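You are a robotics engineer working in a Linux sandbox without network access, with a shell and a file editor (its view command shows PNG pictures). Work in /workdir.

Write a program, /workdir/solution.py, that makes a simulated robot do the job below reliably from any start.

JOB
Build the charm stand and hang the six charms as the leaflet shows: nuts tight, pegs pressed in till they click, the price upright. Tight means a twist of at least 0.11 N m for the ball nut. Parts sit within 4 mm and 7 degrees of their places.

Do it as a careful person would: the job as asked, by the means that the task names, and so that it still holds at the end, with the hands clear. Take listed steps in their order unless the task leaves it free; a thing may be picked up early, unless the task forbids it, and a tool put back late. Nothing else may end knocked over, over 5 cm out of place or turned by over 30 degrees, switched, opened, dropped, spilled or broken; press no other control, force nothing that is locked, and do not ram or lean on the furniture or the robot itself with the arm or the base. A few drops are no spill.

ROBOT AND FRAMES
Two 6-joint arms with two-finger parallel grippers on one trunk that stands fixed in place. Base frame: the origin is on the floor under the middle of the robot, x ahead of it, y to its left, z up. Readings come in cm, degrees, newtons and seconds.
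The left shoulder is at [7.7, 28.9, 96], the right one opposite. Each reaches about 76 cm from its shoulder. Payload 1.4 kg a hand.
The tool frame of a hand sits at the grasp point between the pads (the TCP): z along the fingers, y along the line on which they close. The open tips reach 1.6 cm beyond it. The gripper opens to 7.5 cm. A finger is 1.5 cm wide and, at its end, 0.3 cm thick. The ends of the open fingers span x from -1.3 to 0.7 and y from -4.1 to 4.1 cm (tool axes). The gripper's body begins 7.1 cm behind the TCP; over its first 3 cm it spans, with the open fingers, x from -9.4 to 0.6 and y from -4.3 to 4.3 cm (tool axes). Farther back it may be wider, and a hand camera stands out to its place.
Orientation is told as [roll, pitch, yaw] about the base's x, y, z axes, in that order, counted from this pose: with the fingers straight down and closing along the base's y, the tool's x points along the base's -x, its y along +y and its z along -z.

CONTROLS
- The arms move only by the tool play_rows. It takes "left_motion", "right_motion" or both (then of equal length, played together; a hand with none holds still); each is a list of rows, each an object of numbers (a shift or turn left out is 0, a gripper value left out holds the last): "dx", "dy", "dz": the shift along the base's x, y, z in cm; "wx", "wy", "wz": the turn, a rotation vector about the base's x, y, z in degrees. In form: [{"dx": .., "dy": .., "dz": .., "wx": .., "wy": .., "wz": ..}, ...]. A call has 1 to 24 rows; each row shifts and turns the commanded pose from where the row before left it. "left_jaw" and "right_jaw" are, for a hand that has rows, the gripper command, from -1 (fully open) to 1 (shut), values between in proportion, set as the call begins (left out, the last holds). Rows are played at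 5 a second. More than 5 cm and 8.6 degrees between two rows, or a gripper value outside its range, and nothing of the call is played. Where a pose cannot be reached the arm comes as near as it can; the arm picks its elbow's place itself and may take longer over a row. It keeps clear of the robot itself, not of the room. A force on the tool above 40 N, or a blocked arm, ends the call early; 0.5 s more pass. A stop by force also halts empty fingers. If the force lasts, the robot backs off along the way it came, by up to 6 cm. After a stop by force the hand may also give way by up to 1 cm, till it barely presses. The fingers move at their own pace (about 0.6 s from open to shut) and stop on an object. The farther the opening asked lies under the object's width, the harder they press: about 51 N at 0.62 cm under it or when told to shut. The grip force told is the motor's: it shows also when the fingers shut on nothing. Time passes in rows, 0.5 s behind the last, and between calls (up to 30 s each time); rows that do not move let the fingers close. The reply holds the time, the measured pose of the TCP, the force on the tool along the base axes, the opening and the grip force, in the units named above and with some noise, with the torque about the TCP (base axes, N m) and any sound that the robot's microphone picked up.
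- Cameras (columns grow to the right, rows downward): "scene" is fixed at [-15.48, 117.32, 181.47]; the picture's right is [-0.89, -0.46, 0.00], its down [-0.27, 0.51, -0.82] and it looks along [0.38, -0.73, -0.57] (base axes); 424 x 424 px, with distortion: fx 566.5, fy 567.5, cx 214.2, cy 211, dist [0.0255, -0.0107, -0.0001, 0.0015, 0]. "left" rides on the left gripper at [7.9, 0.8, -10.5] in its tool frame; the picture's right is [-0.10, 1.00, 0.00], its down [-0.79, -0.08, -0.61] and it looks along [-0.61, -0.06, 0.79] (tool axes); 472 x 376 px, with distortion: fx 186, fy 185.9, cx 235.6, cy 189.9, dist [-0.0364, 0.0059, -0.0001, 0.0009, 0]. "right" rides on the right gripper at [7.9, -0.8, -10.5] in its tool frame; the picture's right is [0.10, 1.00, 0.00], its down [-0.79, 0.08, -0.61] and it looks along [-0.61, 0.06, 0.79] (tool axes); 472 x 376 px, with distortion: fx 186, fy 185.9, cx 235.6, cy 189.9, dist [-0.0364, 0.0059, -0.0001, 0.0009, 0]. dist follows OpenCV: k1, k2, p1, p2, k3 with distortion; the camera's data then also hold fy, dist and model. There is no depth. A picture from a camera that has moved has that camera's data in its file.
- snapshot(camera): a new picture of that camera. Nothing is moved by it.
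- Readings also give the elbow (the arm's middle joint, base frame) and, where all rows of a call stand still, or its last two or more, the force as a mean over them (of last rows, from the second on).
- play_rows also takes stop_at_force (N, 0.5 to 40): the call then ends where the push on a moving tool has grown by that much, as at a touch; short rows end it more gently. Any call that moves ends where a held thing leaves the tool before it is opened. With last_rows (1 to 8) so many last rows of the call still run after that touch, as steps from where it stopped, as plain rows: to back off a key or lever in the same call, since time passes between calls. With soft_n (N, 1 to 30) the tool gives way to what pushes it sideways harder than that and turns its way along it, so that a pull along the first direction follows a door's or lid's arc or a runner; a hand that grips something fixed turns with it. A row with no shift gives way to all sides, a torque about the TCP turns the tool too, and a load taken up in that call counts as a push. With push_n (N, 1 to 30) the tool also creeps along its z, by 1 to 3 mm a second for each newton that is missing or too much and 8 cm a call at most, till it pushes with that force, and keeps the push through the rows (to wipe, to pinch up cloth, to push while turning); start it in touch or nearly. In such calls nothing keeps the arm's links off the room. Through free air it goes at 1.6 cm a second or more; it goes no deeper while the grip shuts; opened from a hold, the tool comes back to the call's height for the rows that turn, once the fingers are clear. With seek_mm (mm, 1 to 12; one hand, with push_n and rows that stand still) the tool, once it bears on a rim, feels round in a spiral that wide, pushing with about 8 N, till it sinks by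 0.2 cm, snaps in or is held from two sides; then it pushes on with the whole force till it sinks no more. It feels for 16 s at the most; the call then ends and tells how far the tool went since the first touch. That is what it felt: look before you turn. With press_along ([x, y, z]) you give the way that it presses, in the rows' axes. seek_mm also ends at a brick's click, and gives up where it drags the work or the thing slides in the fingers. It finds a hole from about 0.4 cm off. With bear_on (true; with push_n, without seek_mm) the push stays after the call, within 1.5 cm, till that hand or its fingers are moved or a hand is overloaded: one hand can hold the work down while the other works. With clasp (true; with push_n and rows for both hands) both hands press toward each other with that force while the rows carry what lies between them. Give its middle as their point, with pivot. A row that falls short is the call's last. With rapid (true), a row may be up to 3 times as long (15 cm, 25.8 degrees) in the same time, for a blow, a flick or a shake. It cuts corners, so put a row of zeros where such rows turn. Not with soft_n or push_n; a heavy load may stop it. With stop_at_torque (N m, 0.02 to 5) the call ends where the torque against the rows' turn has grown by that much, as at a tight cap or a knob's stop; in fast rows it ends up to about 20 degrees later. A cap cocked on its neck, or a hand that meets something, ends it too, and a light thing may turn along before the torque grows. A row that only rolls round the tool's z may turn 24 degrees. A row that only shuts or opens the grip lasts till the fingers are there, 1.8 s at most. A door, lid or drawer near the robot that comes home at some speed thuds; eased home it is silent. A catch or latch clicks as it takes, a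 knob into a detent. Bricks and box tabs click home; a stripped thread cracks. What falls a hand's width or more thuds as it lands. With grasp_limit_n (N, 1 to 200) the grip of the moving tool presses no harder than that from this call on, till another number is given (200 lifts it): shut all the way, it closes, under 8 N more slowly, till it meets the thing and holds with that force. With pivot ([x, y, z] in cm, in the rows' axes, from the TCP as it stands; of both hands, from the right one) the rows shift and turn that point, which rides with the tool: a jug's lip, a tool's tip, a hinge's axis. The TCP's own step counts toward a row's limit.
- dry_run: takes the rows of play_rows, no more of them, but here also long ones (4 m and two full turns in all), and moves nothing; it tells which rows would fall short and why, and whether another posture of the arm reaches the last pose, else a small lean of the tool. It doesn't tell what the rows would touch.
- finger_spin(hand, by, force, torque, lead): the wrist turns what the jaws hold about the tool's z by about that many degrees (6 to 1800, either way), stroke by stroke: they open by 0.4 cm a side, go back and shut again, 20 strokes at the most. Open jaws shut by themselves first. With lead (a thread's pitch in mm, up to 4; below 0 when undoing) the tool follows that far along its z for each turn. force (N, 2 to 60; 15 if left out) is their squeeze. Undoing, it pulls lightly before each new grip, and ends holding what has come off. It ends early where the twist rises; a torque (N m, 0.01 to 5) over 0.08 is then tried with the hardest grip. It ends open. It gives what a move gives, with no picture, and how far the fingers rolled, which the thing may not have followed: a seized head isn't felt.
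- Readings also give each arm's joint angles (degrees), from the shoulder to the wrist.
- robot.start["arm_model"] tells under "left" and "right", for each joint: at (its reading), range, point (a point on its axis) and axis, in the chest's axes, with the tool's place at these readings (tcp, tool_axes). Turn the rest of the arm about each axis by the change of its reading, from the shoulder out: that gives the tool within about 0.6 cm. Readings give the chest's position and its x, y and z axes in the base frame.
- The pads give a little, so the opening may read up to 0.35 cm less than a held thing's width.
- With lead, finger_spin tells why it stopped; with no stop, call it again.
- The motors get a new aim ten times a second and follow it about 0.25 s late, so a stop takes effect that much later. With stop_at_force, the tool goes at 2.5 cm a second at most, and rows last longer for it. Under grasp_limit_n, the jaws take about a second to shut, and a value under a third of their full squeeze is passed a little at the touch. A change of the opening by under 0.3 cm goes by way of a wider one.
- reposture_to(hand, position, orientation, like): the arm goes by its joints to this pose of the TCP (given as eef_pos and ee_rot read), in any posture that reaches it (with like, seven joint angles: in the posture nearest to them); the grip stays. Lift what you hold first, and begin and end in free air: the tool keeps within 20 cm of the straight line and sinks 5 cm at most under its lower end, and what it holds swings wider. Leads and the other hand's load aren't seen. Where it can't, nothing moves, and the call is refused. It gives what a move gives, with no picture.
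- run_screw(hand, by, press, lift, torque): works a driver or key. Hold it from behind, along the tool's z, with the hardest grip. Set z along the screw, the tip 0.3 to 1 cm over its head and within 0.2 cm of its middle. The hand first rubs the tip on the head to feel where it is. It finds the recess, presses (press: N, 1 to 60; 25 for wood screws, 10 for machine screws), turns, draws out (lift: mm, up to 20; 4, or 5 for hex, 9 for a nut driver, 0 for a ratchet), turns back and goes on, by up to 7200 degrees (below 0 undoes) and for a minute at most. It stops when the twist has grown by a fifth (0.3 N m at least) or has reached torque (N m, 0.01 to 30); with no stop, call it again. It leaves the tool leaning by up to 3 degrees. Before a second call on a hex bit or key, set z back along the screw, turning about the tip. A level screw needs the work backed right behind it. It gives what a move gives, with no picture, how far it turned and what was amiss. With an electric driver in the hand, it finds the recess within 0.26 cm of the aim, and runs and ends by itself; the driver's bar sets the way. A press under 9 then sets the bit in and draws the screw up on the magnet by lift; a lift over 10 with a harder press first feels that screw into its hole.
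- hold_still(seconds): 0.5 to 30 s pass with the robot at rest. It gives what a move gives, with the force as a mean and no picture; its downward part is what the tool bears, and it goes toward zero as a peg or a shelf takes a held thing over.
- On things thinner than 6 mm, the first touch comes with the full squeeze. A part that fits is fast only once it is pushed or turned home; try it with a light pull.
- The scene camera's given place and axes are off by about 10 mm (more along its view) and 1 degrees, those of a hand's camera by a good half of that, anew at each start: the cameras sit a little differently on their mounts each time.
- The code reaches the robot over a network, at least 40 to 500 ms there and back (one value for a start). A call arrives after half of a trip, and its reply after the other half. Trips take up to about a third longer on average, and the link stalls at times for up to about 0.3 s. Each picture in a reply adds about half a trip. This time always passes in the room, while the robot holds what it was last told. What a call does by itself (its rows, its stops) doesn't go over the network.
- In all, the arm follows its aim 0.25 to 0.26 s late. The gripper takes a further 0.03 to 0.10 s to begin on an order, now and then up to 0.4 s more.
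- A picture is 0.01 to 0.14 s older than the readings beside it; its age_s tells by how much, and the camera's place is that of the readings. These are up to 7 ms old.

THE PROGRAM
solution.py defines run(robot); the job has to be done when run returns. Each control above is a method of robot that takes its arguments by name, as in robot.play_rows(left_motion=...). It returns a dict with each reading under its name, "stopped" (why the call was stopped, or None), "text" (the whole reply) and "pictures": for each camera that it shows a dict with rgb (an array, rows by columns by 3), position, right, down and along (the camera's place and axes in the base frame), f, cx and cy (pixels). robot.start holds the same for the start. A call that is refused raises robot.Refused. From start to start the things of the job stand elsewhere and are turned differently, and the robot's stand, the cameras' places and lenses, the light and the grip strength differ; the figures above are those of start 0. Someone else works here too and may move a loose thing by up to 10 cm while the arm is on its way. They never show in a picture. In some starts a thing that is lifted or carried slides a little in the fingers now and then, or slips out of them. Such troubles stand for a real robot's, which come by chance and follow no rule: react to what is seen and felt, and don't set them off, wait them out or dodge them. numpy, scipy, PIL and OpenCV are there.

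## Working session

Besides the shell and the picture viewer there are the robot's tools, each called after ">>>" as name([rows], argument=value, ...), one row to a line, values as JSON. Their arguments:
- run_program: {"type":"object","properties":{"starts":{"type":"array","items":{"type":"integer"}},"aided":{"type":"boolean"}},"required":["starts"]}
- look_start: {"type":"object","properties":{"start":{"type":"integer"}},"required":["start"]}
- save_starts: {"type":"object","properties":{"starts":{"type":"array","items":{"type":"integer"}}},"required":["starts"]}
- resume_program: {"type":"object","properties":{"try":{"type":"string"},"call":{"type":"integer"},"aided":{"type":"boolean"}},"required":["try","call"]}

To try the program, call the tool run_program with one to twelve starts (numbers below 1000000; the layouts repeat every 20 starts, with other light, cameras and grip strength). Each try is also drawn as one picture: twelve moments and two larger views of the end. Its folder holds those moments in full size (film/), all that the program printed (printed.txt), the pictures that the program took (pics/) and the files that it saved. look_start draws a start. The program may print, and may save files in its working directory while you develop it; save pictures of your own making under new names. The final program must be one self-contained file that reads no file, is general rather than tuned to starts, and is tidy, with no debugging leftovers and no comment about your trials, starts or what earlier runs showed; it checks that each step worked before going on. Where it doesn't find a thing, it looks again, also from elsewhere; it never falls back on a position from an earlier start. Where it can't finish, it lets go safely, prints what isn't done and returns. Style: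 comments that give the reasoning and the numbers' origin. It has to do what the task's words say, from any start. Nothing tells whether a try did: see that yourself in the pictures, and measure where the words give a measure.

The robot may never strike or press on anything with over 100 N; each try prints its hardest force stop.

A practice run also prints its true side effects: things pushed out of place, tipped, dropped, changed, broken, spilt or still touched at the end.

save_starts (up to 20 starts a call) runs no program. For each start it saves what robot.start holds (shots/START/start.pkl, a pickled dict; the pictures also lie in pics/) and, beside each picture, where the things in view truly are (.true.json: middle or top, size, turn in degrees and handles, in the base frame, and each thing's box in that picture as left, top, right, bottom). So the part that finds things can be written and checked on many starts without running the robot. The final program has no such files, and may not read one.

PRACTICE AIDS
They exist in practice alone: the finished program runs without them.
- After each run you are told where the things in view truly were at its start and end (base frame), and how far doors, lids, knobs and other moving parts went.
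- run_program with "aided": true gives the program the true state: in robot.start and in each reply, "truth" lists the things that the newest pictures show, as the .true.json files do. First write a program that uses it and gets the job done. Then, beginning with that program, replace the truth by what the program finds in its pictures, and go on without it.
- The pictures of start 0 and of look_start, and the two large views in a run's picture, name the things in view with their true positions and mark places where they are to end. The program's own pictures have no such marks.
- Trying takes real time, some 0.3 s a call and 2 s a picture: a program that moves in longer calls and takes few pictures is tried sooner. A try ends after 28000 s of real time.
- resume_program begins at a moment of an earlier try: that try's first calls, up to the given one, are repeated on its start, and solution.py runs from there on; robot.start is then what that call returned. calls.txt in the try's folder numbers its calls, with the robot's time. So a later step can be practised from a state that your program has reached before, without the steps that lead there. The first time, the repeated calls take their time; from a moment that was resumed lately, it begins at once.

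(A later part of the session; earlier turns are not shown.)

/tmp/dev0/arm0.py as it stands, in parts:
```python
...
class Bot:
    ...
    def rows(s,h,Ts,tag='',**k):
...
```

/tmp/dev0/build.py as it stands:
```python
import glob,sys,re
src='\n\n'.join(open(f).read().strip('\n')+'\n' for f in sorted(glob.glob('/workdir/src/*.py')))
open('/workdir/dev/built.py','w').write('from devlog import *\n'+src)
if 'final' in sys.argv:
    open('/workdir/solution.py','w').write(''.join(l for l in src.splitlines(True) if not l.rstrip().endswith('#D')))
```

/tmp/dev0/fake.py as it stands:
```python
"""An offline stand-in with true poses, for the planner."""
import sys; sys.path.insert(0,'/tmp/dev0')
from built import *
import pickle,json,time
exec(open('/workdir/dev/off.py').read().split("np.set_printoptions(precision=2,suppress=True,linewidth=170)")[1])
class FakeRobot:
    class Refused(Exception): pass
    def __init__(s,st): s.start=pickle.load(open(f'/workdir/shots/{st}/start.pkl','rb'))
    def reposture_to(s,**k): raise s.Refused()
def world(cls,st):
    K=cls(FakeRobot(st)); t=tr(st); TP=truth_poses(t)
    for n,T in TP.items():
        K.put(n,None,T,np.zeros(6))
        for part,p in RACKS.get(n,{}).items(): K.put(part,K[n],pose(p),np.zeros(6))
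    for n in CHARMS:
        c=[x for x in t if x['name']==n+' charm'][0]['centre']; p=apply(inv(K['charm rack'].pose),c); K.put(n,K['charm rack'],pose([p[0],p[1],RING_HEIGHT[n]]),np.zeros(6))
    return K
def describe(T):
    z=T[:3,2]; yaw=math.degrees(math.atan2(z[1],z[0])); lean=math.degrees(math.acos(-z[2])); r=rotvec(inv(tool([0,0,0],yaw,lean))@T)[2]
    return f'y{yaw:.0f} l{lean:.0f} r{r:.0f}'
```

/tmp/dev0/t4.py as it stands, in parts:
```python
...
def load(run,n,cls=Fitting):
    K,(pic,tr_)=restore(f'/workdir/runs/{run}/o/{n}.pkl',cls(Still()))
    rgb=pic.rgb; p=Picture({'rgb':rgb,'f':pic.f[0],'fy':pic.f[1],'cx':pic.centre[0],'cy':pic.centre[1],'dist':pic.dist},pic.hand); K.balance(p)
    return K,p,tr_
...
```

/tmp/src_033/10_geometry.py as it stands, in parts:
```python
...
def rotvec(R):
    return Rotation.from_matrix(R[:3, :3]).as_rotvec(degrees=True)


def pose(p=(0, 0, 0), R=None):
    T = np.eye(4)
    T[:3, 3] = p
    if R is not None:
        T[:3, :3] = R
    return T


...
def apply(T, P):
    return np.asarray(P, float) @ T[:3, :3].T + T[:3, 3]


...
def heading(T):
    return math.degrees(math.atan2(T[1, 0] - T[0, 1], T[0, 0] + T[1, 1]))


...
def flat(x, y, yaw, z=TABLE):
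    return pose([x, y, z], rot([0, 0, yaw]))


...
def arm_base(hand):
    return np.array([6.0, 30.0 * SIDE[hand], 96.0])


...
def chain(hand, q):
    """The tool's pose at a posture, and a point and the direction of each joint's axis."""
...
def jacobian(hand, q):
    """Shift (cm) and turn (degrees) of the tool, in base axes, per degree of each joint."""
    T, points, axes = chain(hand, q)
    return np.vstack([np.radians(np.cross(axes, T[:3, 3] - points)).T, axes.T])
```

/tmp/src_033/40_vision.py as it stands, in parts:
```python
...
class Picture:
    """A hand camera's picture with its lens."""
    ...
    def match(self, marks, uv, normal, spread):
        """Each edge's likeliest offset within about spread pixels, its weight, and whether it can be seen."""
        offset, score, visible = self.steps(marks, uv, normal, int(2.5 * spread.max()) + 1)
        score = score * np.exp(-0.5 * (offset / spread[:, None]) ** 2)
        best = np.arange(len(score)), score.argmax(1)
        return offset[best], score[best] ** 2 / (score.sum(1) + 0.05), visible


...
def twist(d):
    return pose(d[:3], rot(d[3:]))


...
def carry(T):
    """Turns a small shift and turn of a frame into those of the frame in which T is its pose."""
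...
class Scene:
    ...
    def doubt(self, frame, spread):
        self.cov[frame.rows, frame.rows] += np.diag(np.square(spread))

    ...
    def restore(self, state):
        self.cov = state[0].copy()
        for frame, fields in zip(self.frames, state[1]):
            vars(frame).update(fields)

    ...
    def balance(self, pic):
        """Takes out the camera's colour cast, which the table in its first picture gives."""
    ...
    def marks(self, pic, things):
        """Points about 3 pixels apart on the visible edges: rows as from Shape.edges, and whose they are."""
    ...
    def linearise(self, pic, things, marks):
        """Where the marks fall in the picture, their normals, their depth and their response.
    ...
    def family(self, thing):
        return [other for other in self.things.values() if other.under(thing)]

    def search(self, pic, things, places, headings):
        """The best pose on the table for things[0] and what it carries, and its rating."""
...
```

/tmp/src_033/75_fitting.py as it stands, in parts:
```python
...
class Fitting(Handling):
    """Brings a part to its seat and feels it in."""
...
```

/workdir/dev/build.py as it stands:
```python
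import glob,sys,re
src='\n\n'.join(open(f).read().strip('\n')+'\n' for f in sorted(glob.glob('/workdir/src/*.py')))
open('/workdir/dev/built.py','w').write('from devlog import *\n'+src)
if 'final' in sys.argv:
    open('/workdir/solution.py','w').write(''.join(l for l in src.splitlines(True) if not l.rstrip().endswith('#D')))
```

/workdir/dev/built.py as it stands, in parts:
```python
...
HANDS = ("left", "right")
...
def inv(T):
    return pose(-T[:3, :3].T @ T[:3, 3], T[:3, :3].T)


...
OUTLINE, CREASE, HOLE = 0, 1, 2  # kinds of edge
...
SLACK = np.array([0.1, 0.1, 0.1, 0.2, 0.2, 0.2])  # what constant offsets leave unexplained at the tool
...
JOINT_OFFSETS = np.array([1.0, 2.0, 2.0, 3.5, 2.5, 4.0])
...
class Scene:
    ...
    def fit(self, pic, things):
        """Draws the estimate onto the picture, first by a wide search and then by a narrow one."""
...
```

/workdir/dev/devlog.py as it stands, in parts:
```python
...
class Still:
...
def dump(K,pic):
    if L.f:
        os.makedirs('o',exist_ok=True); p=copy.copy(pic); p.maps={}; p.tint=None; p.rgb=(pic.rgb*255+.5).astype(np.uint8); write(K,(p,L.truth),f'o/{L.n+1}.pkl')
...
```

```bash
cd /workdir && cat src/80_nuts.py; cat dev/ov.py; cat dev/t4.py; grep -c . runs/033_start*/log.txt | tr '\n' ' '
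```

```text
# ---------------------------------------------------------------- the nuts
# The studs are too far off for the fingers to point down at them, so finger_spin is of no use.
# The hand lies nearly level instead and swings round the stud like a spanner.

NUT_MIDDLE, NUT_WIDTH = 1.1 * Z, 2.6
PITCH, THREAD = 0.1, 0.62  # an M6 thread, and how far the nut goes on it
TIGHT = 0.16               # N m, safely over the 0.11 that is asked for


class Nuts(Fitting):
    """Starts the nuts on their studs and screws them down."""

    def catch_thread(self, name, seat, error):
        """Dips the nut onto the stud. If the thread has caught, the post follows a light pull."""
        self.dip(name, seat, (self.offsets(name, seat) - error)[0, 2] + 0.6)
        self.jostle(self["rail"], 0.1)
        self.loosen(name, 0.2)
        self.glance()
        low, before = self.offsets(name, seat), self[name].pose[2, 3]
        self.dip(name, seat, -0.7)
        self.jostle(self["rail"], 0.4)
        self.glance()
        rise = self[name].pose[2, 3] - before
        log("  pulled", low.ravel(), self.offsets(name, seat).ravel(), rise, truth("post"))  #D
        return (self.offsets(name, seat) - low)[:, 2] < rise / 2, low

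    def start_nut(self, name, seat):
        hold = self.fetch(name, seat, lift=THREAD)
        self.hover(name, seat)
        self.enter(name, seat, self.catch_thread)
        self.dip(name, seat, 0.8)
        self.let_go(name, seat, hold, short=THREAD)

    def spanner(self, name, yaw):
        return tool(apply(self[name].pose, NUT_MIDDLE), yaw, 83) @ pose((-0.05, 0, -0.3))

    def sweep(self, name):
        """The hand and the two headings of the widest swing round a nut, up to 90 degrees."""
        others, best = self.obstacles(HANDS), (0, None, [])
        for hand in HANDS:
            run = []
            for yaw in range(-150, 131, 5):
                q = self.aim_at(hand, self.spanner(name, yaw))
                run = run + [yaw] if leeway(q) > 12 and others.room(self.arm(hand, q, OPEN)[:3], 2) > 1.5 else []
                best = max(best, (len(run), hand, run), key=lambda found: found[0])
        count, hand, run = best
        if count < 5:
            raise Failed("out of reach")
        spare = max(run[-1] - run[0] - 90, 0) / 2
        return hand, run[-1] - spare, run[0] + spare

    def swing(self, hand, name, yaws, heights):
        """Commands that take the hand round the nut through these headings, at these heights over its grip."""
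        poses = [shifted(self.spanner(name, yaw), height * Z) for yaw, height in np.broadcast(yaws, heights)]
        return self.lead(hand, self.straight(hand, poses), 4.4)[0]

    def steady(self, hand, name):
        """The stand would turn with a tight nut, so this hand holds the other post if it can reach that."""
        post = max(POSTS, key=lambda post: gap(self[post].pose, self[name].pose)[0])
        for hold in self.holds(post, self[post].pose, 0 * Z, hands=[hand])[:1]:
            self.grab(post, hold, 12)
            self.busy.add(hand)
            return hold
        self.park(hand)
        return None

    def tighten(self, name):
        """Turns the nut clockwise until it is down and the twist has stopped the hand twice."""
        hand, first, last = self.sweep(name)
        nut, home = self[name], self.homes[name]
        steadying = self.steady(OTHER[hand], name)
        self.travel(hand, shifted(self.spanner(name, first), 2.5 * Z), NUT_WIDTH + GAP)
        self.exits[hand] = 2.5 * Z
        stops, misses, idle, sure = 0, 0, 0, False
        for stroke in range(45):
            if not sure or stroke % 3 == 0:
                self.look(hand)
            if gap(self.tools[hand].pose, self.spanner(name, first))[0] > 0.25:
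                self.settle(hand, self.spanner(name, first), 0.25, 2)
            # So light a grip slips before the thread can strip, but only well over the twist that is needed.
            self.jaws(hand, 0, grasp_limit_n=16 + 2 * min(idle, 3))
            turn, stopped, height = 0.0, False, nut.local[2, 3] - home[2, 3]
            if abs(self.width[hand] - NUT_WIDTH) < 0.35:
                before = self.tools[hand].pose
                stopped = self.play({hand: self.swing(hand, name, np.linspace(first, last, 10)[1:], 0)}, 1, stop_at_torque=TIGHT)
                turn = -rotvec(self.tools[hand].pose @ inv(before))[2]
            else:
                misses += 1
            log("STROKE", name, stroke, turn, stopped, self.width[hand], height, [(t[2], t[3]) for t in truth("nut")], truth("plinth"))  #D
            nut.local = shifted(home, max(height - PITCH * turn / 360, 0) * Z)
            stops += stopped and height < 0.15
            idle += height < 0.02 and turn > 0
            sure = turn > 0 and height > 0.08 and NUT_WIDTH - self.width[hand] < 0.25
            if stops > 1 or idle > 5 or misses > 5:
                break
            # The fingers open while the hand rests for three rows, and then go back over the rail.
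            back = self.swing(hand, name, np.linspace(first - turn, first, 9)[[0, *range(9), 8]], [0.3, *[1.0] * 9, 0])
            self.play({hand: [self.q[hand] + self.lag[hand].mean(0)] * 3 + back}, 2, {hand: NUT_WIDTH + GAP})
            self.jostle(nut, 0.15 if sure else 0.3)
            self.doubt(nut, [0, 0, 0.015, 0, 0, 0])
        self.leave(hand, 2.5 * Z)
        if steadying:
            self.leave(steadying.hand, steadying.approach)
        self.look(hand)
        if stops < 2 and idle < 6:
            raise Failed("it doesn't get tight")
        self.put(name, self["rail"], home, SEATED * [1, 1, 1, 0, 0, 0])
"""ov.py run cols scale n[:x0,y0,x1,y1] ... -> v/a.png"""
import sys,cv2,numpy as np,glob
run,cols,sc=sys.argv[1],int(sys.argv[2]),float(sys.argv[3]); ims=[]; crop=None
for a in sys.argv[4:]:
    n,*c=a.split(':'); r=run
    if '/' in n: r,n=n.split('/')
    im=cv2.imread(f'/workdir/runs/{r}/o/{n}.jpg')
    if c: crop=list(map(int,c[0].split(','))) if c[0] else None
    if crop: im=im[crop[1]:crop[3],crop[0]:crop[2]]
    im=cv2.resize(im,None,fx=sc,fy=sc,interpolation=cv2.INTER_AREA if sc<1 else cv2.INTER_CUBIC); cv2.putText(im,n,(4,16),0,.55,(0,255,255),2); ims.append(im)
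H=max(i.shape[0] for i in ims); W=max(i.shape[1] for i in ims); ims=[np.pad(i,((0,H-i.shape[0]),(0,W-i.shape[1]),(0,0))) for i in ims]
ims+=[0*ims[0]]*(-len(ims)%cols); cv2.imwrite('/workdir/v/a.png',np.vstack([np.hstack(ims[i:i+cols]) for i in range(0,len(ims),cols)]))
from fake import *
L.quiet=True
def load(run,n,cls=Fitting):
    K,(pic,tr_)=restore(f'/workdir/runs/{run}/o/{n}.pkl',cls(Still()))
    rgb=pic.rgb; p=Picture({'rgb':rgb,'f':pic.f[0],'fy':pic.f[1],'cx':pic.centre[0],'cy':pic.centre[1],'dist':pic.dist},pic.hand); K.balance(p)
    return K,p,tr_
if __name__=='__main__':
    run=sys.argv[1]; ns=list(map(int,sys.argv[2:]))
    K0,p0,_=load(run,ns[0]); h=p0.hand
    for n in ns:
        K,p,t=load(run,n)
        A=copy.deepcopy(K0); A.read(h,K.q[h],K.width[h]); A.cov*=0.0; A.cov+=1e-8*np.eye(len(A.cov))
        A.surprise=lambda th:np.zeros((6,6))
        A.doubt(A.joints[h],[.5,.5,.5,2,2,2])
        for th in A.things.values():
            if th.under(A.tools[h]): A.doubt(th,[.2,.2,.2,2,2,2])
        o=A.joints[h].offset.copy(); A.fit(p,list(A.things.values())); A.fit(p,list(A.things.values()))
        print(n,'doff',A.joints[h].offset-o,'cmd-read',K.command[h]-K.q[h],'q',K.q[h].round(),'agree',round(A['plinth'].agreement,2),[x['centre'] for x in t if 'plinth' in x['name']])
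runs/033_start20/log.txt:661 runs/033_start21/log.txt:1163 runs/033_start22/log.txt:825 runs/033_start23/log.txt:1339 runs/033_start26/log.txt:1167 runs/033_start27/log.txt:1182 runs/033_start28/log.txt:392 runs/033_start29/log.txt:965 runs/033_start31/log.txt:863 runs/033_start33/log.txt:455 runs/033_start34/log.txt:1109 runs/033_start37/log.txt:808 
```

```bash
cd /workdir && python3 - <<'E'
import re,glob
for d in sorted(glob.glob('runs/033_start*')):
    out=[];last=None
    for l in open(d+'/log.txt'):
        m=re.search(r'PECK (\w+ ?\d?) (\d+) \[(.*?)\]',l)
        if m:
            name,k,s=m.groups()
            if int(k)==0: out.append([name.strip(),0,''])
            out[-1][1]=int(k)+1; out[-1][2]='' if 'False' not in s else 'X'
    print(d[-2:],' '.join(f"{n.replace(' ','')}:{k}{x}" for n,k,x in out))
E
```

```text
20 post0:1 post1:2 rail:1 rail:1 nut0:1 nut1:1 price:20X
21 post0:2 post1:1 rail:1 rail:1 price:7 peg0:1 peg1:1 peg2:2 header:5
22 post0:1 post1:1 rail:5 rail:3 price:1 peg0:19 peg1:7 peg2:1
23 post0:2 post1:1 rail:1 rail:1 price:15 peg5:1 peg4:1 peg3:1 peg2:1 peg1:1 peg0:1 header:1
26 post0:5 post1:1 rail:7 rail:5 price:1 peg0:1 peg1:1 peg2:20X peg2:13 peg3:1
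27 post0:1 post1:3 post1:2 rail:12 rail:1 nut0:2 nut1:2 price:20X price:1 peg0:4 peg1:6 peg1:1
28 post0:3 post1:1 rail:1 rail:1 price:1 peg5:1 peg4:1 peg3:1 peg2:1
29 post0:2 post1:4 rail:20X rail:1 rail:12 nut0:3 nut1:3 price:4 peg5:4X peg5:1
31 post0:18 post1:20X post1:20X post1:20X
33 post0:1 post1:20X post1:17
34 post0:1 post1:2 rail:9 rail:1 price:1 peg0:1 peg1:1 peg2:1 peg3:1 header:1
37 post0:1 post1:5 rail:20X rail:20X rail:20X rail:20X
```

```bash
cd /workdir && grep -vE "^\S+ +line " runs/033_start31/log.txt | cut -c1-200 | head -60
```

```text
[4|5]    search plinth 0.51 [60.46 -2.8 ]
[4|5]    search kit rack 0.42 [56.98 25.62]
[4|5]    search peg rack 0.59 [47.58  3.93]
[4|5]    search rail 0.93 [ 36.42 -12.62]
[4|5]    search charm rack 0.63 [ 55.59 -29.15]
[4|5]    search nut 0 0.97 [44.25 24.75]
[4|5]    search nut 1 0.93 [35.77 14.9 ]
[4|5] LOOK 1 left 
[5|5] LOOK 2 right house:0.57/7
[7|13] LOOK 3 right 
[9|16] LOOK 4 left 
[9|16] survey 3 {'plinth': 4, 'kit rack': 3, 'peg rack': 4, 'rail': 4, 'charm rack': 4, 'nut 0': 3, 'nut 1': 3}
[9|16] CHECKPOINT survey call 9
[9|16] STEP left post
[9|16] PLAN post 0 left [-0.17  0.    7.2 ] [ 0.87  0.   -0.5 ] False
[11|22] LOOK 5 left 
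[11|22]   CHECK post 0 93 1.0
[13|24] LOOK 6 left 
[13|24]   CHECK post 0 90 1.0
[14|26]   at grip [ 0.27 -0.08  0.02] [-0.03  0.19  0.06]
[15|28]   clasp post 0 left 1.73 of 1.8
[17|30] LOOK 7 left post0:0.99/91
[17|30]   PICKED post 0 91 0.99
[19|35] LOOK 8 left post0:0.89/92
[21|41]    surprise plinth 0.94 8.22 24.82
[21|41]    strayed? kit rack 0.0 0.5 (4.916286696735281, 5.062715605002125)
[21|41]    surprise plinth 0.96 7.18 26.29
[21|41]    MOVED kit rack [59.56 32.15] 0.63
[21|41]    strayed? peg rack 0.25 0.15 (13.62232062907618, 17.48453966783437)
[21|41] LOOK 9 right header:0.58/12 post0:0.68/59 peg0:0.33/21 peg1:0.00/6
[23|44]    surprise plinth 8.32 22.2 11.72
[23|44]    strayed? kit rack 0.24 0.37 (4.169635428934195, 0.7887966776015529)
[23|44] LOOK 10 left kitrack:0.14/21 post0:0.96/93 post1:0.22/37
[24|44]    surprise plinth 0.84 9.1 19.73
[24|44]    strayed? peg rack 0.35 0.11 (9.262147741557195, 3.9516893303844993)
[24|44] LOOK 11 right header:0.31/16 post0:0.57/47 peg0:0.43/21 peg1:0.00/8
[26|47]   lined [ 0.13 -0.02  0.42] [0.07 0.12 0.06]
[28|49]    surprise plinth 1.38 19.45 21.77
[28|49]    strayed? kit rack 0.18 0.41 (5.371107133968496, 3.987563187645275)
[28|49] LOOK 12 left kitrack:0.05/20 post0:0.90/94 post1:0.16/45
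[29|49]    surprise plinth 0.65 9.27 19.24
[29|49]    strayed? peg rack 0.32 0.1 (8.876942881718215, 23.361197261759074)
[29|49] LOOK 13 right header:0.20/15 post0:0.59/51 peg0:0.37/19 peg1:0.00/7
[30|51] PECK post 0 0 [False] [-0.01  0.01  0.  ] [0.05 0.08 0.17] [(65.3, 11.7, 84.8, -85.0, 1), (75.1, 22.7, 83.5, -91.0, 0)]
[31|53]   lined [-0.1  -0.13  0.54] [0.07 0.13 0.06]
[33|54]    surprise plinth 0.95 18.81 21.29
[33|54]    strayed? kit rack 0.05 0.42 (5.305410379999349, 3.9507492086946563)
[33|54] LOOK 14 left kitrack:0.05/21 post0:0.94/94 post1:0.00/32
[34|54]    surprise plinth 0.79 9.25 20.54
[34|54]    strayed? peg rack 0.32 0.13 (16.91367367680839, 13.442807523085113)
[34|54] LOOK 15 right header:0.21/14 post0:0.61/51 peg0:0.37/19
[35|56] PECK post 0 1 [False] [-0.19 -0.03  0.12] [-0.21  0.21  0.16] [(65.1, 11.7, 84.9, -85.0, 1), (75.1, 22.7, 83.5, -91.0, 0)]
[36|58]   lined [-0.04 -0.02  0.68] [0.07 0.17 0.05]
[38|59]    surprise plinth 3.22 19.2 15.36
[38|59]    strayed? kit rack 0.26 0.42 (5.322844566363911, 4.0237750917522375)
[38|59] LOOK 16 left kitrack:0.16/19 post0:0.94/94 post1:0.23/39
[39|59]    surprise plinth 0.64 8.8 19.28
[39|59] LOOK 17 right header:0.21/14 post0:0.62/52 peg0:0.45/20 peg1:0.00/6
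[40|61] PECK post 0 2 [False] [-0.15  0.01  0.11] [-0.11 -0.11  0.17] [(65.1, 11.7, 84.8, -84.0, 1), (75.1, 22.7, 83.5, -91.0, 0)]
[43|65]   lined [ 0.03 -0.06  0.68] [0.08 0.13 0.06]
```

```bash
cd /workdir && python3 dev/ov.py 033_start31 3 0.6 1 2 3 4 8 9; cat dev/fake.py | head -70
```

```text
"""An offline stand-in with true poses, for the planner."""
import sys; sys.path.insert(0,'/workdir/dev')
import subprocess; subprocess.run([sys.executable,'/workdir/dev/build.py'])
from built import *
import pickle,json,time
exec(open('/workdir/dev/off.py').read().split("np.set_printoptions(precision=2,suppress=True,linewidth=170)")[1])
class FakeRobot:
    class Refused(Exception): pass
    def __init__(s,st): s.start=pickle.load(open(f'/workdir/shots/{st}/start.pkl','rb'))
    def reposture_to(s,**k): raise s.Refused()
def world(cls,st):
    K=cls(FakeRobot(st)); t=tr(st); TP=truth_poses(t)
    for n,T in TP.items():
        K.put(n,None,T,np.zeros(6))
        for part,p in RACKS.get(n,{}).items(): K.put(part,K[n],pose(p),np.zeros(6))
    for n in CHARMS:
        c=[x for x in t if x['name']==n+' charm'][0]['centre']; p=apply(inv(K['charm rack'].pose),c); K.put(n,K['charm rack'],pose([p[0],p[1],RING_HEIGHT[n]]),np.zeros(6))
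    return K
def describe(T):
    z=T[:3,2]; yaw=math.degrees(math.atan2(z[1],z[0])); lean=math.degrees(math.acos(-z[2])); r=rotvec(inv(tool([0,0,0],yaw,lean))@T)[2]
    return f'y{yaw:.0f} l{lean:.0f} r{r:.0f}'
```

View /workdir/v/a.png

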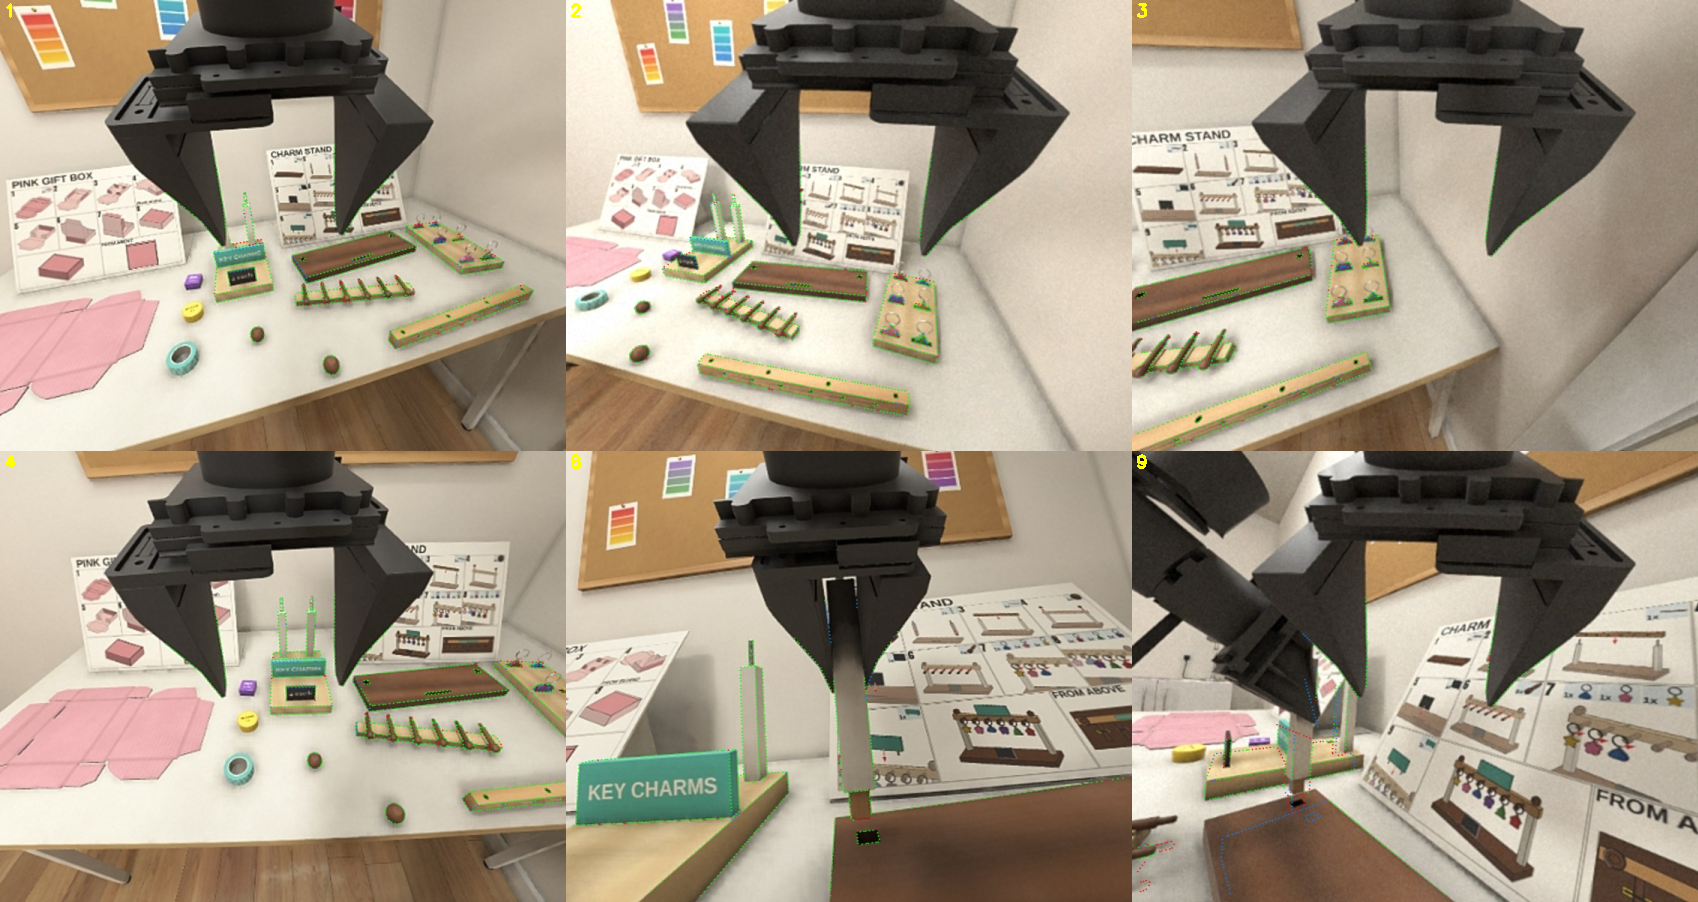

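```bash
cd /workdir && cat > dev/lg.py <<'E'
"""lg.py run from to [regex-to-drop] : log lines between two call numbers"""
import sys,re
run,a,b=sys.argv[1],int(sys.argv[2]),int(sys.argv[3]); drop=sys.argv[4] if len(sys.argv)>4 else r'  line |strayed|lined'
for l in open(f'/workdir/runs/{run}/log.txt'):
    m=re.match(r'\[(\d+)\|\d+\] *(.*)',l)
    if m and a<=int(m[1])<=b and not re.search(drop,l): print(m[1],re.sub(r'  +',' ',m[2])[:int(sys.argv[5]) if len(sys.argv)>5 else 150])
E
for s in 20 21 22 23 26 27 28 29 31 33 34 37; do echo -n "$s: "; grep -E "surprise|MOVED|REFIT" runs/033_start$s/log.txt | sed -E 's/^\[([0-9]+)\|[0-9]+\] +(surprise|MOVED|REFIT) ([a-z]+( rack)?).*/\1 \2 \3/; s/surprise/s/; s/ rack/R/' | awk '{k=$2" "$3; if(!(k in f)){f[k]=$1; o[++n]=k}; c[k]++} END{for(i=1;i<=n;i++) printf "%s x%d@%s, ",o[i],c[o[i]],f[o[i]]; print ""}'; done; python3 dev/lg.py 033_start37 104 150
```

```text
20: MOVED nut x1@327, s rail x2@554, s plinth x2@565, s kitR x1@753, s price x1@762, 
21: s kitR x8@19, s plinth x10@19, s pegR x3@77, s charmR x2@246, s nut x6@247, MOVED nut x1@358, s star x2@527, 
22: s kitR x13@21, s pegR x19@21, s rail x1@104, s peg x3@216, s charmR x36@225, s plinth x27@226, s nut x9@274, 
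23: s kitR x4@21, s plinth x9@21, s pegR x1@86, MOVED nut x6@151, s rail x1@380, s peg x4@491, MOVED charmR x1@606, s star x1@616, REFIT right x6@661, s charmR x5@682, MOVED kitR x1@848, MOVED pegR x4@910, s header x2@1016, 
26: s kitR x7@19, s plinth x29@21, s pegR x8@21, MOVED kitR x1@21, s charmR x1@112, s rail x4@153, s price x2@241, s nut x2@322, s peg x21@359, 
27: s kitR x4@9, s pegR x3@9, s charmR x3@46, s plinth x15@46, s post x5@51, s rail x1@979, s peg x6@979, 
28: s plinth x2@170, s kitR x1@170, s charmR x1@184, s pegR x1@184, s peg x1@246, 
29: s kitR x6@13, s plinth x13@21, s rail x3@120, s nut x1@596, REFIT right x2@803, s peg x2@899, MOVED kitR x1@1021, 
31: s plinth x44@21, MOVED kitR x2@21, s kitR x3@141, s rail x3@154, s charmR x7@154, s post x2@179, MOVED plinth x1@315, 
33: s kitR x1@21, s plinth x2@21, 
34: s plinth x9@32, s kitR x6@56, s nut x1@194, s peg x1@447, MOVED pegR x26@521, s pegR x1@551, s star x1@574, 
37: s pegR x1@106, s rail x5@128, s plinth x5@418, s kitR x1@683, 
106 surprise peg rack 8.6 13.71 14.03
106 LOOK 42 right 
106 CHECK rail 90 1.0
108 LOOK 43 right 
108 CHECK rail 81 0.99
109 at grip [0.13 0.14 0.08] [-0.07 0.24 0.02]
110 clasp rail right 1.75 of 1.8
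112 LOOK 44 right rail:1.00/40
112 PICKED rail 40 1.0
112 PLAN rail right [0. 3.44 2.05] [-0. 0.01 -1. ] [37.64 -8.73 91.39]
116 LOOK 45 left rail:1.00/90
116 CHECK rail 90 1.0
118 LOOK 46 left rail:0.97/78
118 CHECK rail 78 0.97
119 at grip [-0.25 0.11 0.05] [-0.09 -0.22 0.1 ]
120 clasp rail left 2.36 of 2.4
123 LOOK 47 left rail:0.83/46
126 LOOK 48 left rail:0.98/46
128 surprise rail 3.44 12.05 7.47
128 LOOK 49 right header:0.58/12 rail:0.96/57
130 surprise rail 8.0 15.92 9.39
130 LOOK 50 left rail:1.00/43
131 surprise rail 8.13 13.9 4.6
131 LOOK 51 right header:0.54/13 rail:0.84/64
134 LOOK 52 left rail:0.98/46
135 LOOK 53 right header:0.54/13 rail:0.84/68
136 PECK rail 0 [False] [ 0.01 -0.01 -0. ] [-0.13 -0.12 0.25] [(56.0, -8.5, 93.0, -82.0, 90)]
139 LOOK 54 left rail:0.96/46
140 LOOK 55 right rail:0.83/66
141 PECK rail 1 [False] [-0.09 -0.02 0.12] [-0.02 0.11 0.32] [(55.9, -8.3, 93.3, -81.0, 90)]
144 LOOK 56 left rail:0.98/46
145 LOOK 57 right rail:0.86/66
146 PECK rail 2 [False] [-0.13 -0.06 0.16] [-0.07 -0.01 0.36] [(55.8, -8.5, 93.4, -81.0, 91)]
150 LOOK 58 left rail:0.98/47
```

```bash
cd /workdir && grep "END peg rail" runs/033_start3[47]/log.txt; python3 dev/ov.py 033_start37 3 0.62 48 49 50 51 52 53
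```

```text
runs/033_start34/log.txt:[793|1369] END peg rail [57.3, -4.1, 89.5] -90.0 90
runs/033_start37/log.txt:[685|678] END peg rail [27.3, 35.4, 103.4] -23.0 28
```

View /workdir/v/a.png

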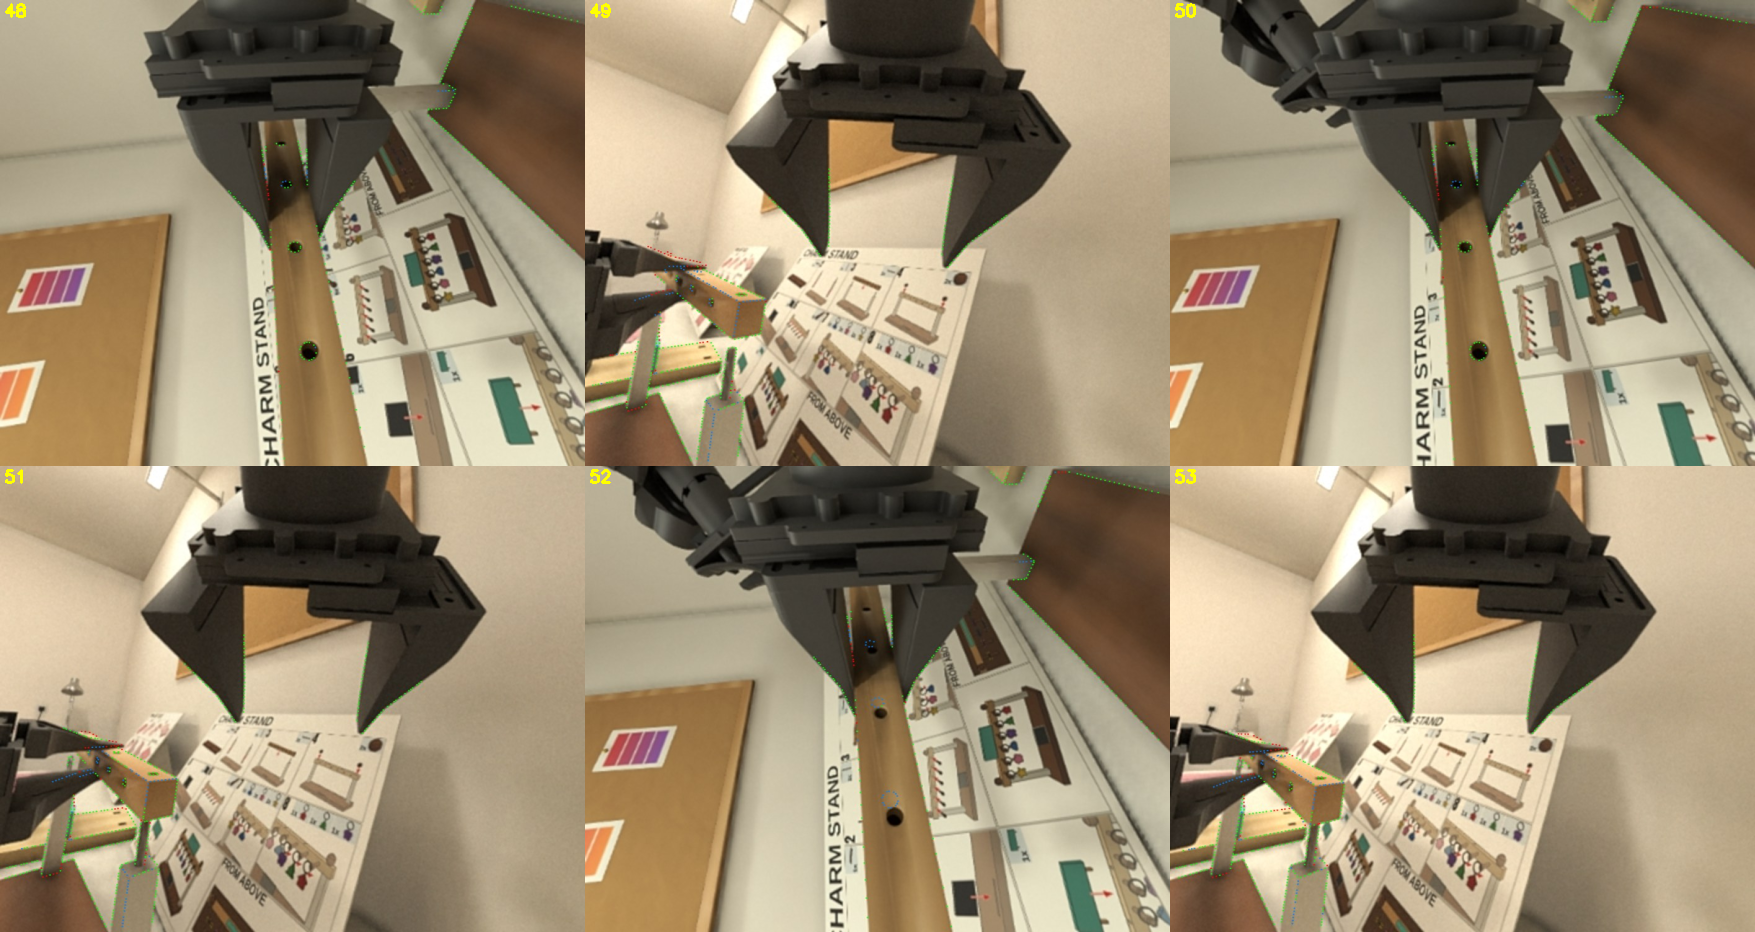

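```bash
cd /workdir && cat > dev/c1.py <<'E'
"""Per-look relative poses of static things, for calibrating the arm model."""
from t4 import *
import glob
def strict(K,pic,th):
    m=K.marks(pic,[th])
    if len(m)<25: return None
    uv,nrm,depth,G,J=K.linearise(pic,[th],m); o,w,v=pic.match(m,uv,nrm,np.hypot(1,0.04*pic.f[0]/depth))
    out=m[:,11]==OUTLINE
    var=(0.3**2+(0.02*pic.f[0]/depth)**2)*(1+len(m)/30)
    return (w[out]>.2).mean() if out.any() else 0,G,o,w/var
for st in sys.argv[1:]:
    run='033_start'+st; rows=[]; lastq={}
    for n in range(1,len(glob.glob(f'/workdir/runs/{run}/o/*.pkl'))+1):
        K,(p0,tr_)=restore(f'/workdir/runs/{run}/o/{n}.pkl',Fitting(Still())) if n==1 else restore(f'/workdir/runs/{run}/o/{n}.pkl',fresh)
        if n==1: fresh=Fitting(Still())
        h=p0.hand
        if h in lastq and np.abs(K.q[h]-lastq[h]).max()<3: continue
        lastq[h]=K.q[h].copy()
        pic=Picture({'rgb':p0.rgb,'f':p0.f[0],'fy':p0.f[1],'cx':p0.centre[0],'cy':p0.centre[1],'dist':p0.dist},h); K.balance(pic)
        K.doubt(K.tools[h],3*SLACK)
        K.fit(pic,list(K.things.values()))
        for name in ('plinth','kit rack','peg rack','charm rack'):
            if name not in K.things: continue
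            th=K[name]; keep=th.local.copy(); ok=True
            for it in range(3):
                r=strict(K,pic,th)
                if r is None: ok=False; break
                a,G,o,w=r; Lam=G.T@(G*w[:,None]); d=np.linalg.solve(Lam+np.diag([1,1,1,.3,.3,.3]),G.T@(w*o))
                E=K.eyes[h].pose; th.local=E@twist(d)@inv(E)@th.local
            if ok: rows.append(dict(n=n,hand=h,motors=K.motors[h],q=K.q[h],command=K.command[h],name=name,kids=len(K.family(th)),T=inv(K.eyes[h].pose)@th.pose,Lam=Lam,agree=a,count=len(o),
                    truth=[t for t in tr_ or [] if 'plinth' in t['name']],load=[t.name for t in K.load(h)],mount=K.mounts[h],eye=K.eyes[h].local,est=keep,offset=K.joints[h].offset,width=K.width[h]))
            th.local=keep
    pickle.dump(rows,open(f'/tmp/cal_{st}.pkl','wb')); print(st,len(rows),flush=True)
E
cd dev; python3 build.py; sed -i 's/^import subprocess; subprocess.run(\[sys.executable,.\/workdir\/dev\/build.py.\])/import subprocess,os; os.environ.get("NOBUILD") or subprocess.run([sys.executable,"\/workdir\/dev\/build.py"])/' fake.py; time (NOBUILD=1 python3 c1.py 20 21 22 23 26 31 & NOBUILD=1 python3 c1.py 27 28 29 33 34 37; wait)
```

```text
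20 149
27 323
28 164
21 402
29 208
33 58
22 318
34 422
37 106
23 458
26 401
31 83
real	2m13.809s
user	3m40.272s
sys	0m2.627s
```

```bash
cd /workdir/dev && cat > c2.py <<'E'
import os; os.environ['NOBUILD']='1'
from fake import *
import scipy.sparse as sp
RUNS=[20,21,22,23,26,27,28,29,31,33,34,37]
def ulog(T): return np.r_[T[:3,3],rotvec(T)]
def torques(h,q):
    """gravity torque (Nm) per kg at: forearm middle, wrist, gripper motor, camera"""
    T,P,A=chain(h,q); pts=[(P[1]+P[2])/2,(P[2]+P[3])/2,(P[3]+P[4])/2,apply(T,(-4.4,0,-10)),apply(T,(7.9,0,-10.5))]
    tau=np.array([np.cross(A,p-P)@(-9.81*Z)/100 for p in pts])
    for k,last in enumerate((2,3,4)): tau[k,last:]=0
    return tau
MASS=np.array([1.4,1.0,0.8,0.8,0.1])
def data(st):
    rows=[r for r in pickle.load(open(f'/tmp/cal_{st}.pkl','rb')) if r['agree']>0.7 and r['count']>35]
    ep={}; out=[]
    for r in rows:
        if r['name']=='plinth':
            if not r['truth']: continue
            t=r['truth'][0]
            if t['tilt'] not in (0,90) or abs(t['centre'][2]-74.9)>.05: continue
            r['key']=('plinth',*t['centre'],t['yaw']); r['true']=flat(*t['centre'][:2],t['yaw']+90)
        else:
            if r['name']=='peg rack' and r['kids']<7 or r['name']=='charm rack' and r['kids']<7: continue
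            r['key']=(r['name'],r['kids']); r['true']=None
        out.append(r)
    return out
D={st:data(st) for st in RUNS}
def solve(feat,gprior,lprior,slack=SLACK*0.5,base=0.0,verbose=False,iters=4,runs=RUNS,js=0.0):
    """feat(r)-> (6,nf) joint deflection per coefficient; global and per-arm priors per coefficient"""
    nf=len(gprior); G=np.zeros(nf); S={}
    for st in runs:
        keys=list(dict.fromkeys(r['key'] for r in D[st])); n=2*(18+nf)+3*len(keys)
        P={}
        for r in D[st]: P.setdefault(r['key'],r['true'] if r['true'] is not None else flat(*r['est'][:2,3],heading(r['est']))); r['F']=feat(r); r['w']=1
        pr=np.r_[np.tile(np.r_[JOINT_OFFSETS*1.5,.5,.5,.8,.6,.6,.6,np.array([1,1,1,1,1,1])*base+1e-4,np.array(lprior)+1e-5],2),np.concatenate([[.04,.04,.3] if k[0]=='plinth' else [3,3,5] for k in keys])]
        S[st]=dict(keys=keys,P=P,x=np.zeros(n),pr=pr)
    for it in range(iters):
        HG=np.diag(1/(np.array(gprior)+1e-6)**2); bG=-HG@G; parts={}; ll=0
        for st in runs:
            s=S[st]; x=s['x']; n=len(x); H=np.zeros((n+nf,n+nf)); b=np.zeros(n+nf); H[:n,:n]=np.diag(1/s['pr']**2); b[:n]=-x/s['pr']**2; ll+=np.sum((x/s['pr'])**2)
            for r in D[st]:
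                h=r['hand']; o=(18+nf)*HANDS.index(h); k=2*(18+nf)+3*s['keys'].index(r['key'])
                q=r['motors']+x[o:o+6]+r['F']@(G+x[o+18:o+18+nf]); B=pose(arm_base(h)); Tt=B@twist(x[o+12:o+18])@inv(B)@chain(h,q)[0]; Mn=r['mount']@twist(x[o+6:o+12]); C=Tt@Mn
                O=s['P'][r['key']]@twist(np.r_[x[k:k+2],0,0,0,x[k+2]])
                e=ulog(inv(C)@O@inv(r['T']))   # the camera has to move by this
                Jq=carry(inv(Mn))@np.kron(np.eye(2),Tt[:3,:3].T)@jacobian(h,q); J=np.zeros((6,n+nf))
                J[:,o:o+6]=Jq; J[:,o+6:o+12]=np.eye(6); J[:,o+12:o+18]=carry(inv(C)@B); J[:,o+18:o+18+nf]=J[:,n:]=Jq@r['F']; J[:,k:k+3]=-carry(inv(C)@O)[:,[0,1,5]]
                A=carry(inv(Mn))*slack; Aj=Jq*js; R=np.linalg.inv(r['Lam']+np.diag([1,1,1,.3,.3,.3]))+A@A.T+Aj@Aj.T; W=np.linalg.inv(R); m=e@W@e; w=1 if it==0 else 10/(4+m)
                ll+=10*np.log(1+m/4)+np.linalg.slogdet(R)[1]
                r.update(e=e,m=m,Jq=Jq,W=W,et=carry(Mn)@e,qt=q); H+=w*J.T@W@J; b+=w*J.T@W@e
            Hi=np.linalg.inv(H[:n,:n]); ll+=np.linalg.slogdet(H[:n,:n])[1]+2*np.log(s['pr']).sum(); HG+=H[n:,n:]-H[n:,:n]@Hi@H[:n,n:]; bG+=b[n:]-H[n:,:n]@Hi@b[:n]; parts[st]=(Hi,H[:n,n:],b[:n])
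        dG=np.linalg.solve(HG,bG) if nf else G; G=G+dG
        for st,(Hi,Hg,b) in parts.items(): S[st]['x']+=Hi@(b-Hg@dG)
    ms=np.array([r['m'] for st in runs for r in D[st]])
    print('ll',round(ll),'median m',np.median(ms).round(1),'90%',np.percentile(ms,90).round(1),len(ms))
    loc=np.array([S[st]['x'][o:o+18+nf] for st in runs for o in (0,18+nf)])
    if verbose:
        print(' G',G,'\n sd',np.sqrt(np.diag(np.linalg.inv(HG))) if nf else ''); print(' local mean',loc.mean(0),'\n local sd',loc.std(0))
    return G,loc,S
def wind(r): return np.clip(r['command']-r['motors'],-2.5,2.5)
def tau(r): return MASS@torques(r['hand'],r['motors'])
if __name__=='__main__':
    solve(lambda r:np.zeros((6,0)),[],[],verbose=True)
    solve(lambda r:np.diag(wind(r)),[.3]*6,[0]*6,verbose=True)
    f=lambda r:np.hstack([np.diag(wind(r)),np.diag(tau(r))])
    solve(f,[.3]*6+[1]*6,[0]*12,verbose=True)
    solve(f,[.3]*6+[1]*6,[0]*6+[0,.1,.1,.3,.5,1],verbose=True)
    solve(f,[.3]*6+[1]*6,[0]*12,base=.5,verbose=True)
    f=lambda r:np.hstack([np.diag(wind(r)),np.diag(tau(r)),np.diag(np.radians(r['motors']-[0,40,80,0,90,0]))])
    solve(f,[.3]*6+[1]*12,[0]*12+[1]*6,verbose=True)
E
time python3 c2.py
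```

```text
ll -1521 median m 12.5 90% 75.8 2147
 G [] 
 sd 
 local mean [-0.36  0.51 -0.54  0.79 -0.26 -0.69  0.16 -0.03 -0.22 -0.48  0.21  0.09  0.   -0.    0.   -0.   -0.    0.  ] 
 local sd [0.57 1.06 1.28 2.64 1.06 2.46 0.41 0.33 0.74 0.36 0.44 0.34 0.   0.   0.   0.   0.   0.  ]
ll -5522 median m 9.9 90% 51.5 2147
 G [-0.37 -0.08 -0.08 -0.1  -0.06 -0.19] 
 sd [0.01 0.   0.   0.   0.   0.01]
 local mean [-0.3   0.56 -0.62  0.81 -0.18 -0.64  0.17 -0.02 -0.2  -0.46  0.23  0.11  0.   -0.    0.   -0.   -0.    0.   -0.   -0.   -0.   -0.   -0.   -0.  ] 
 local sd [0.58 0.99 1.24 2.71 1.05 2.44 0.4  0.32 0.77 0.33 0.45 0.34 0.   0.   0.   0.   0.   0.   0.   0.   0.   0.   0.   0.  ]
ll -6987 median m 8.7 90% 43.5 2147
 G [-0.37 -0.08 -0.08 -0.1  -0.06 -0.19  0.    0.05 -0.02  0.17 -0.11  1.76] 
 sd [0.01 0.   0.   0.   0.   0.01 1.   0.   0.   0.01 0.04 0.13]
 local mean [-0.27 -0.42 -0.14  0.74 -0.09 -0.56  0.17 -0.13 -0.06 -0.42  0.25  0.12  0.   -0.    0.   -0.   -0.    0.   -0.   -0.   -0.   -0.   -0.   -0.    0.    0.   -0.    0.   -0.    0.  ] 
 local sd [0.59 1.07 1.29 2.71 1.03 2.46 0.41 0.32 0.77 0.35 0.45 0.33 0.   0.   0.   0.   0.   0.   0.   0.   0.   0.   0.   0.   0.   0.   0.   0.   0.   0.  ]
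ll -8616 median m 7.7 90% 38.3 2147
 G [-0.37 -0.08 -0.07 -0.09 -0.06 -0.17  0.    0.04  0.01  0.19  0.19  1.58] 
 sd [0.01 0.   0.   0.   0.   0.01 1.   0.02 0.02 0.07 0.12 0.3 ]
 local mean [-0.24 -0.3  -0.21  0.59 -0.15 -0.55  0.14 -0.1  -0.08 -0.46  0.17  0.07  0.   -0.    0.    0.   -0.    0.   -0.   -0.   -0.   -0.   -0.   -0.    0.    0.    0.    0.    0.    0.07] 
 local sd [0.56 1.87 1.72 2.51 1.09 2.32 0.39 0.3  0.73 0.32 0.41 0.32 0.   0.   0.   0.   0.   0.   0.   0.   0.   0.   0.   0.   0.   0.07 0.07 0.42 0.69 1.32]
ll -18570 median m 3.3 90% 14.2 2147
 G [-0.37 -0.07 -0.06 -0.07 -0.07 -0.11  0.    0.03  0.01  0.3   0.94  0.3 ] 
 sd [0.   0.   0.   0.   0.   0.01 1.   0.   0.   0.01 0.03 0.1 ]
 local mean [-0.08  0.56 -0.18  0.41 -0.18 -0.3   0.1  -0.15  0.06 -0.24  0.17  0.08 -0.09  0.03 -0.03 -0.02 -1.01 -0.01 -0.   -0.   -0.   -0.   -0.   -0.    0.    0.    0.    0.    0.    0.  ] 
 local sd [0.28 0.37 0.42 2.54 1.06 2.42 0.34 0.32 0.74 0.29 0.42 0.36 1.12 0.23 0.25 0.17 0.37 0.08 0.   0.   0.   0.   0.   0.   0.   0.   0.   0.   0.   0.  ]
ll -9590 median m 7.3 90% 30.9 2147
 G [-0.37 -0.08 -0.08 -0.1  -0.07 -0.15  0.   -0.02  0.03  0.45 -0.35  0.07  0.05  0.65  0.09  0.22 -0.05 -0.12] 
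 sd [0.01 0.   0.   0.   0.   0.01 1.   0.01 0.01 0.03 0.1  0.23 0.2  0.21 0.2  0.2  0.21 0.2 ]
 local mean [-0.24  0.23  0.    0.08 -0.15 -0.55  0.11 -0.07 -0.01 -0.39  0.19  0.1   0.   -0.    0.   -0.   -0.    0.   -0.   -0.   -0.   -0.   -0.   -0.    0.   -0.    0.    0.   -0.    0.    0.    0.03  0.
  0.01 -0.   -0.  ] 
 local sd [0.49 1.22 1.7  2.96 1.07 2.32 0.38 0.34 0.72 0.33 0.44 0.34 0.   0.   0.   0.   0.   0.   0.   0.   0.   0.   0.   0.   0.   0.   0.   0.   0.   0.   0.66 0.68 0.21 0.39 0.38 0.29]
real	0m26.744s
user	0m26.458s
sys	0m0.081s
```

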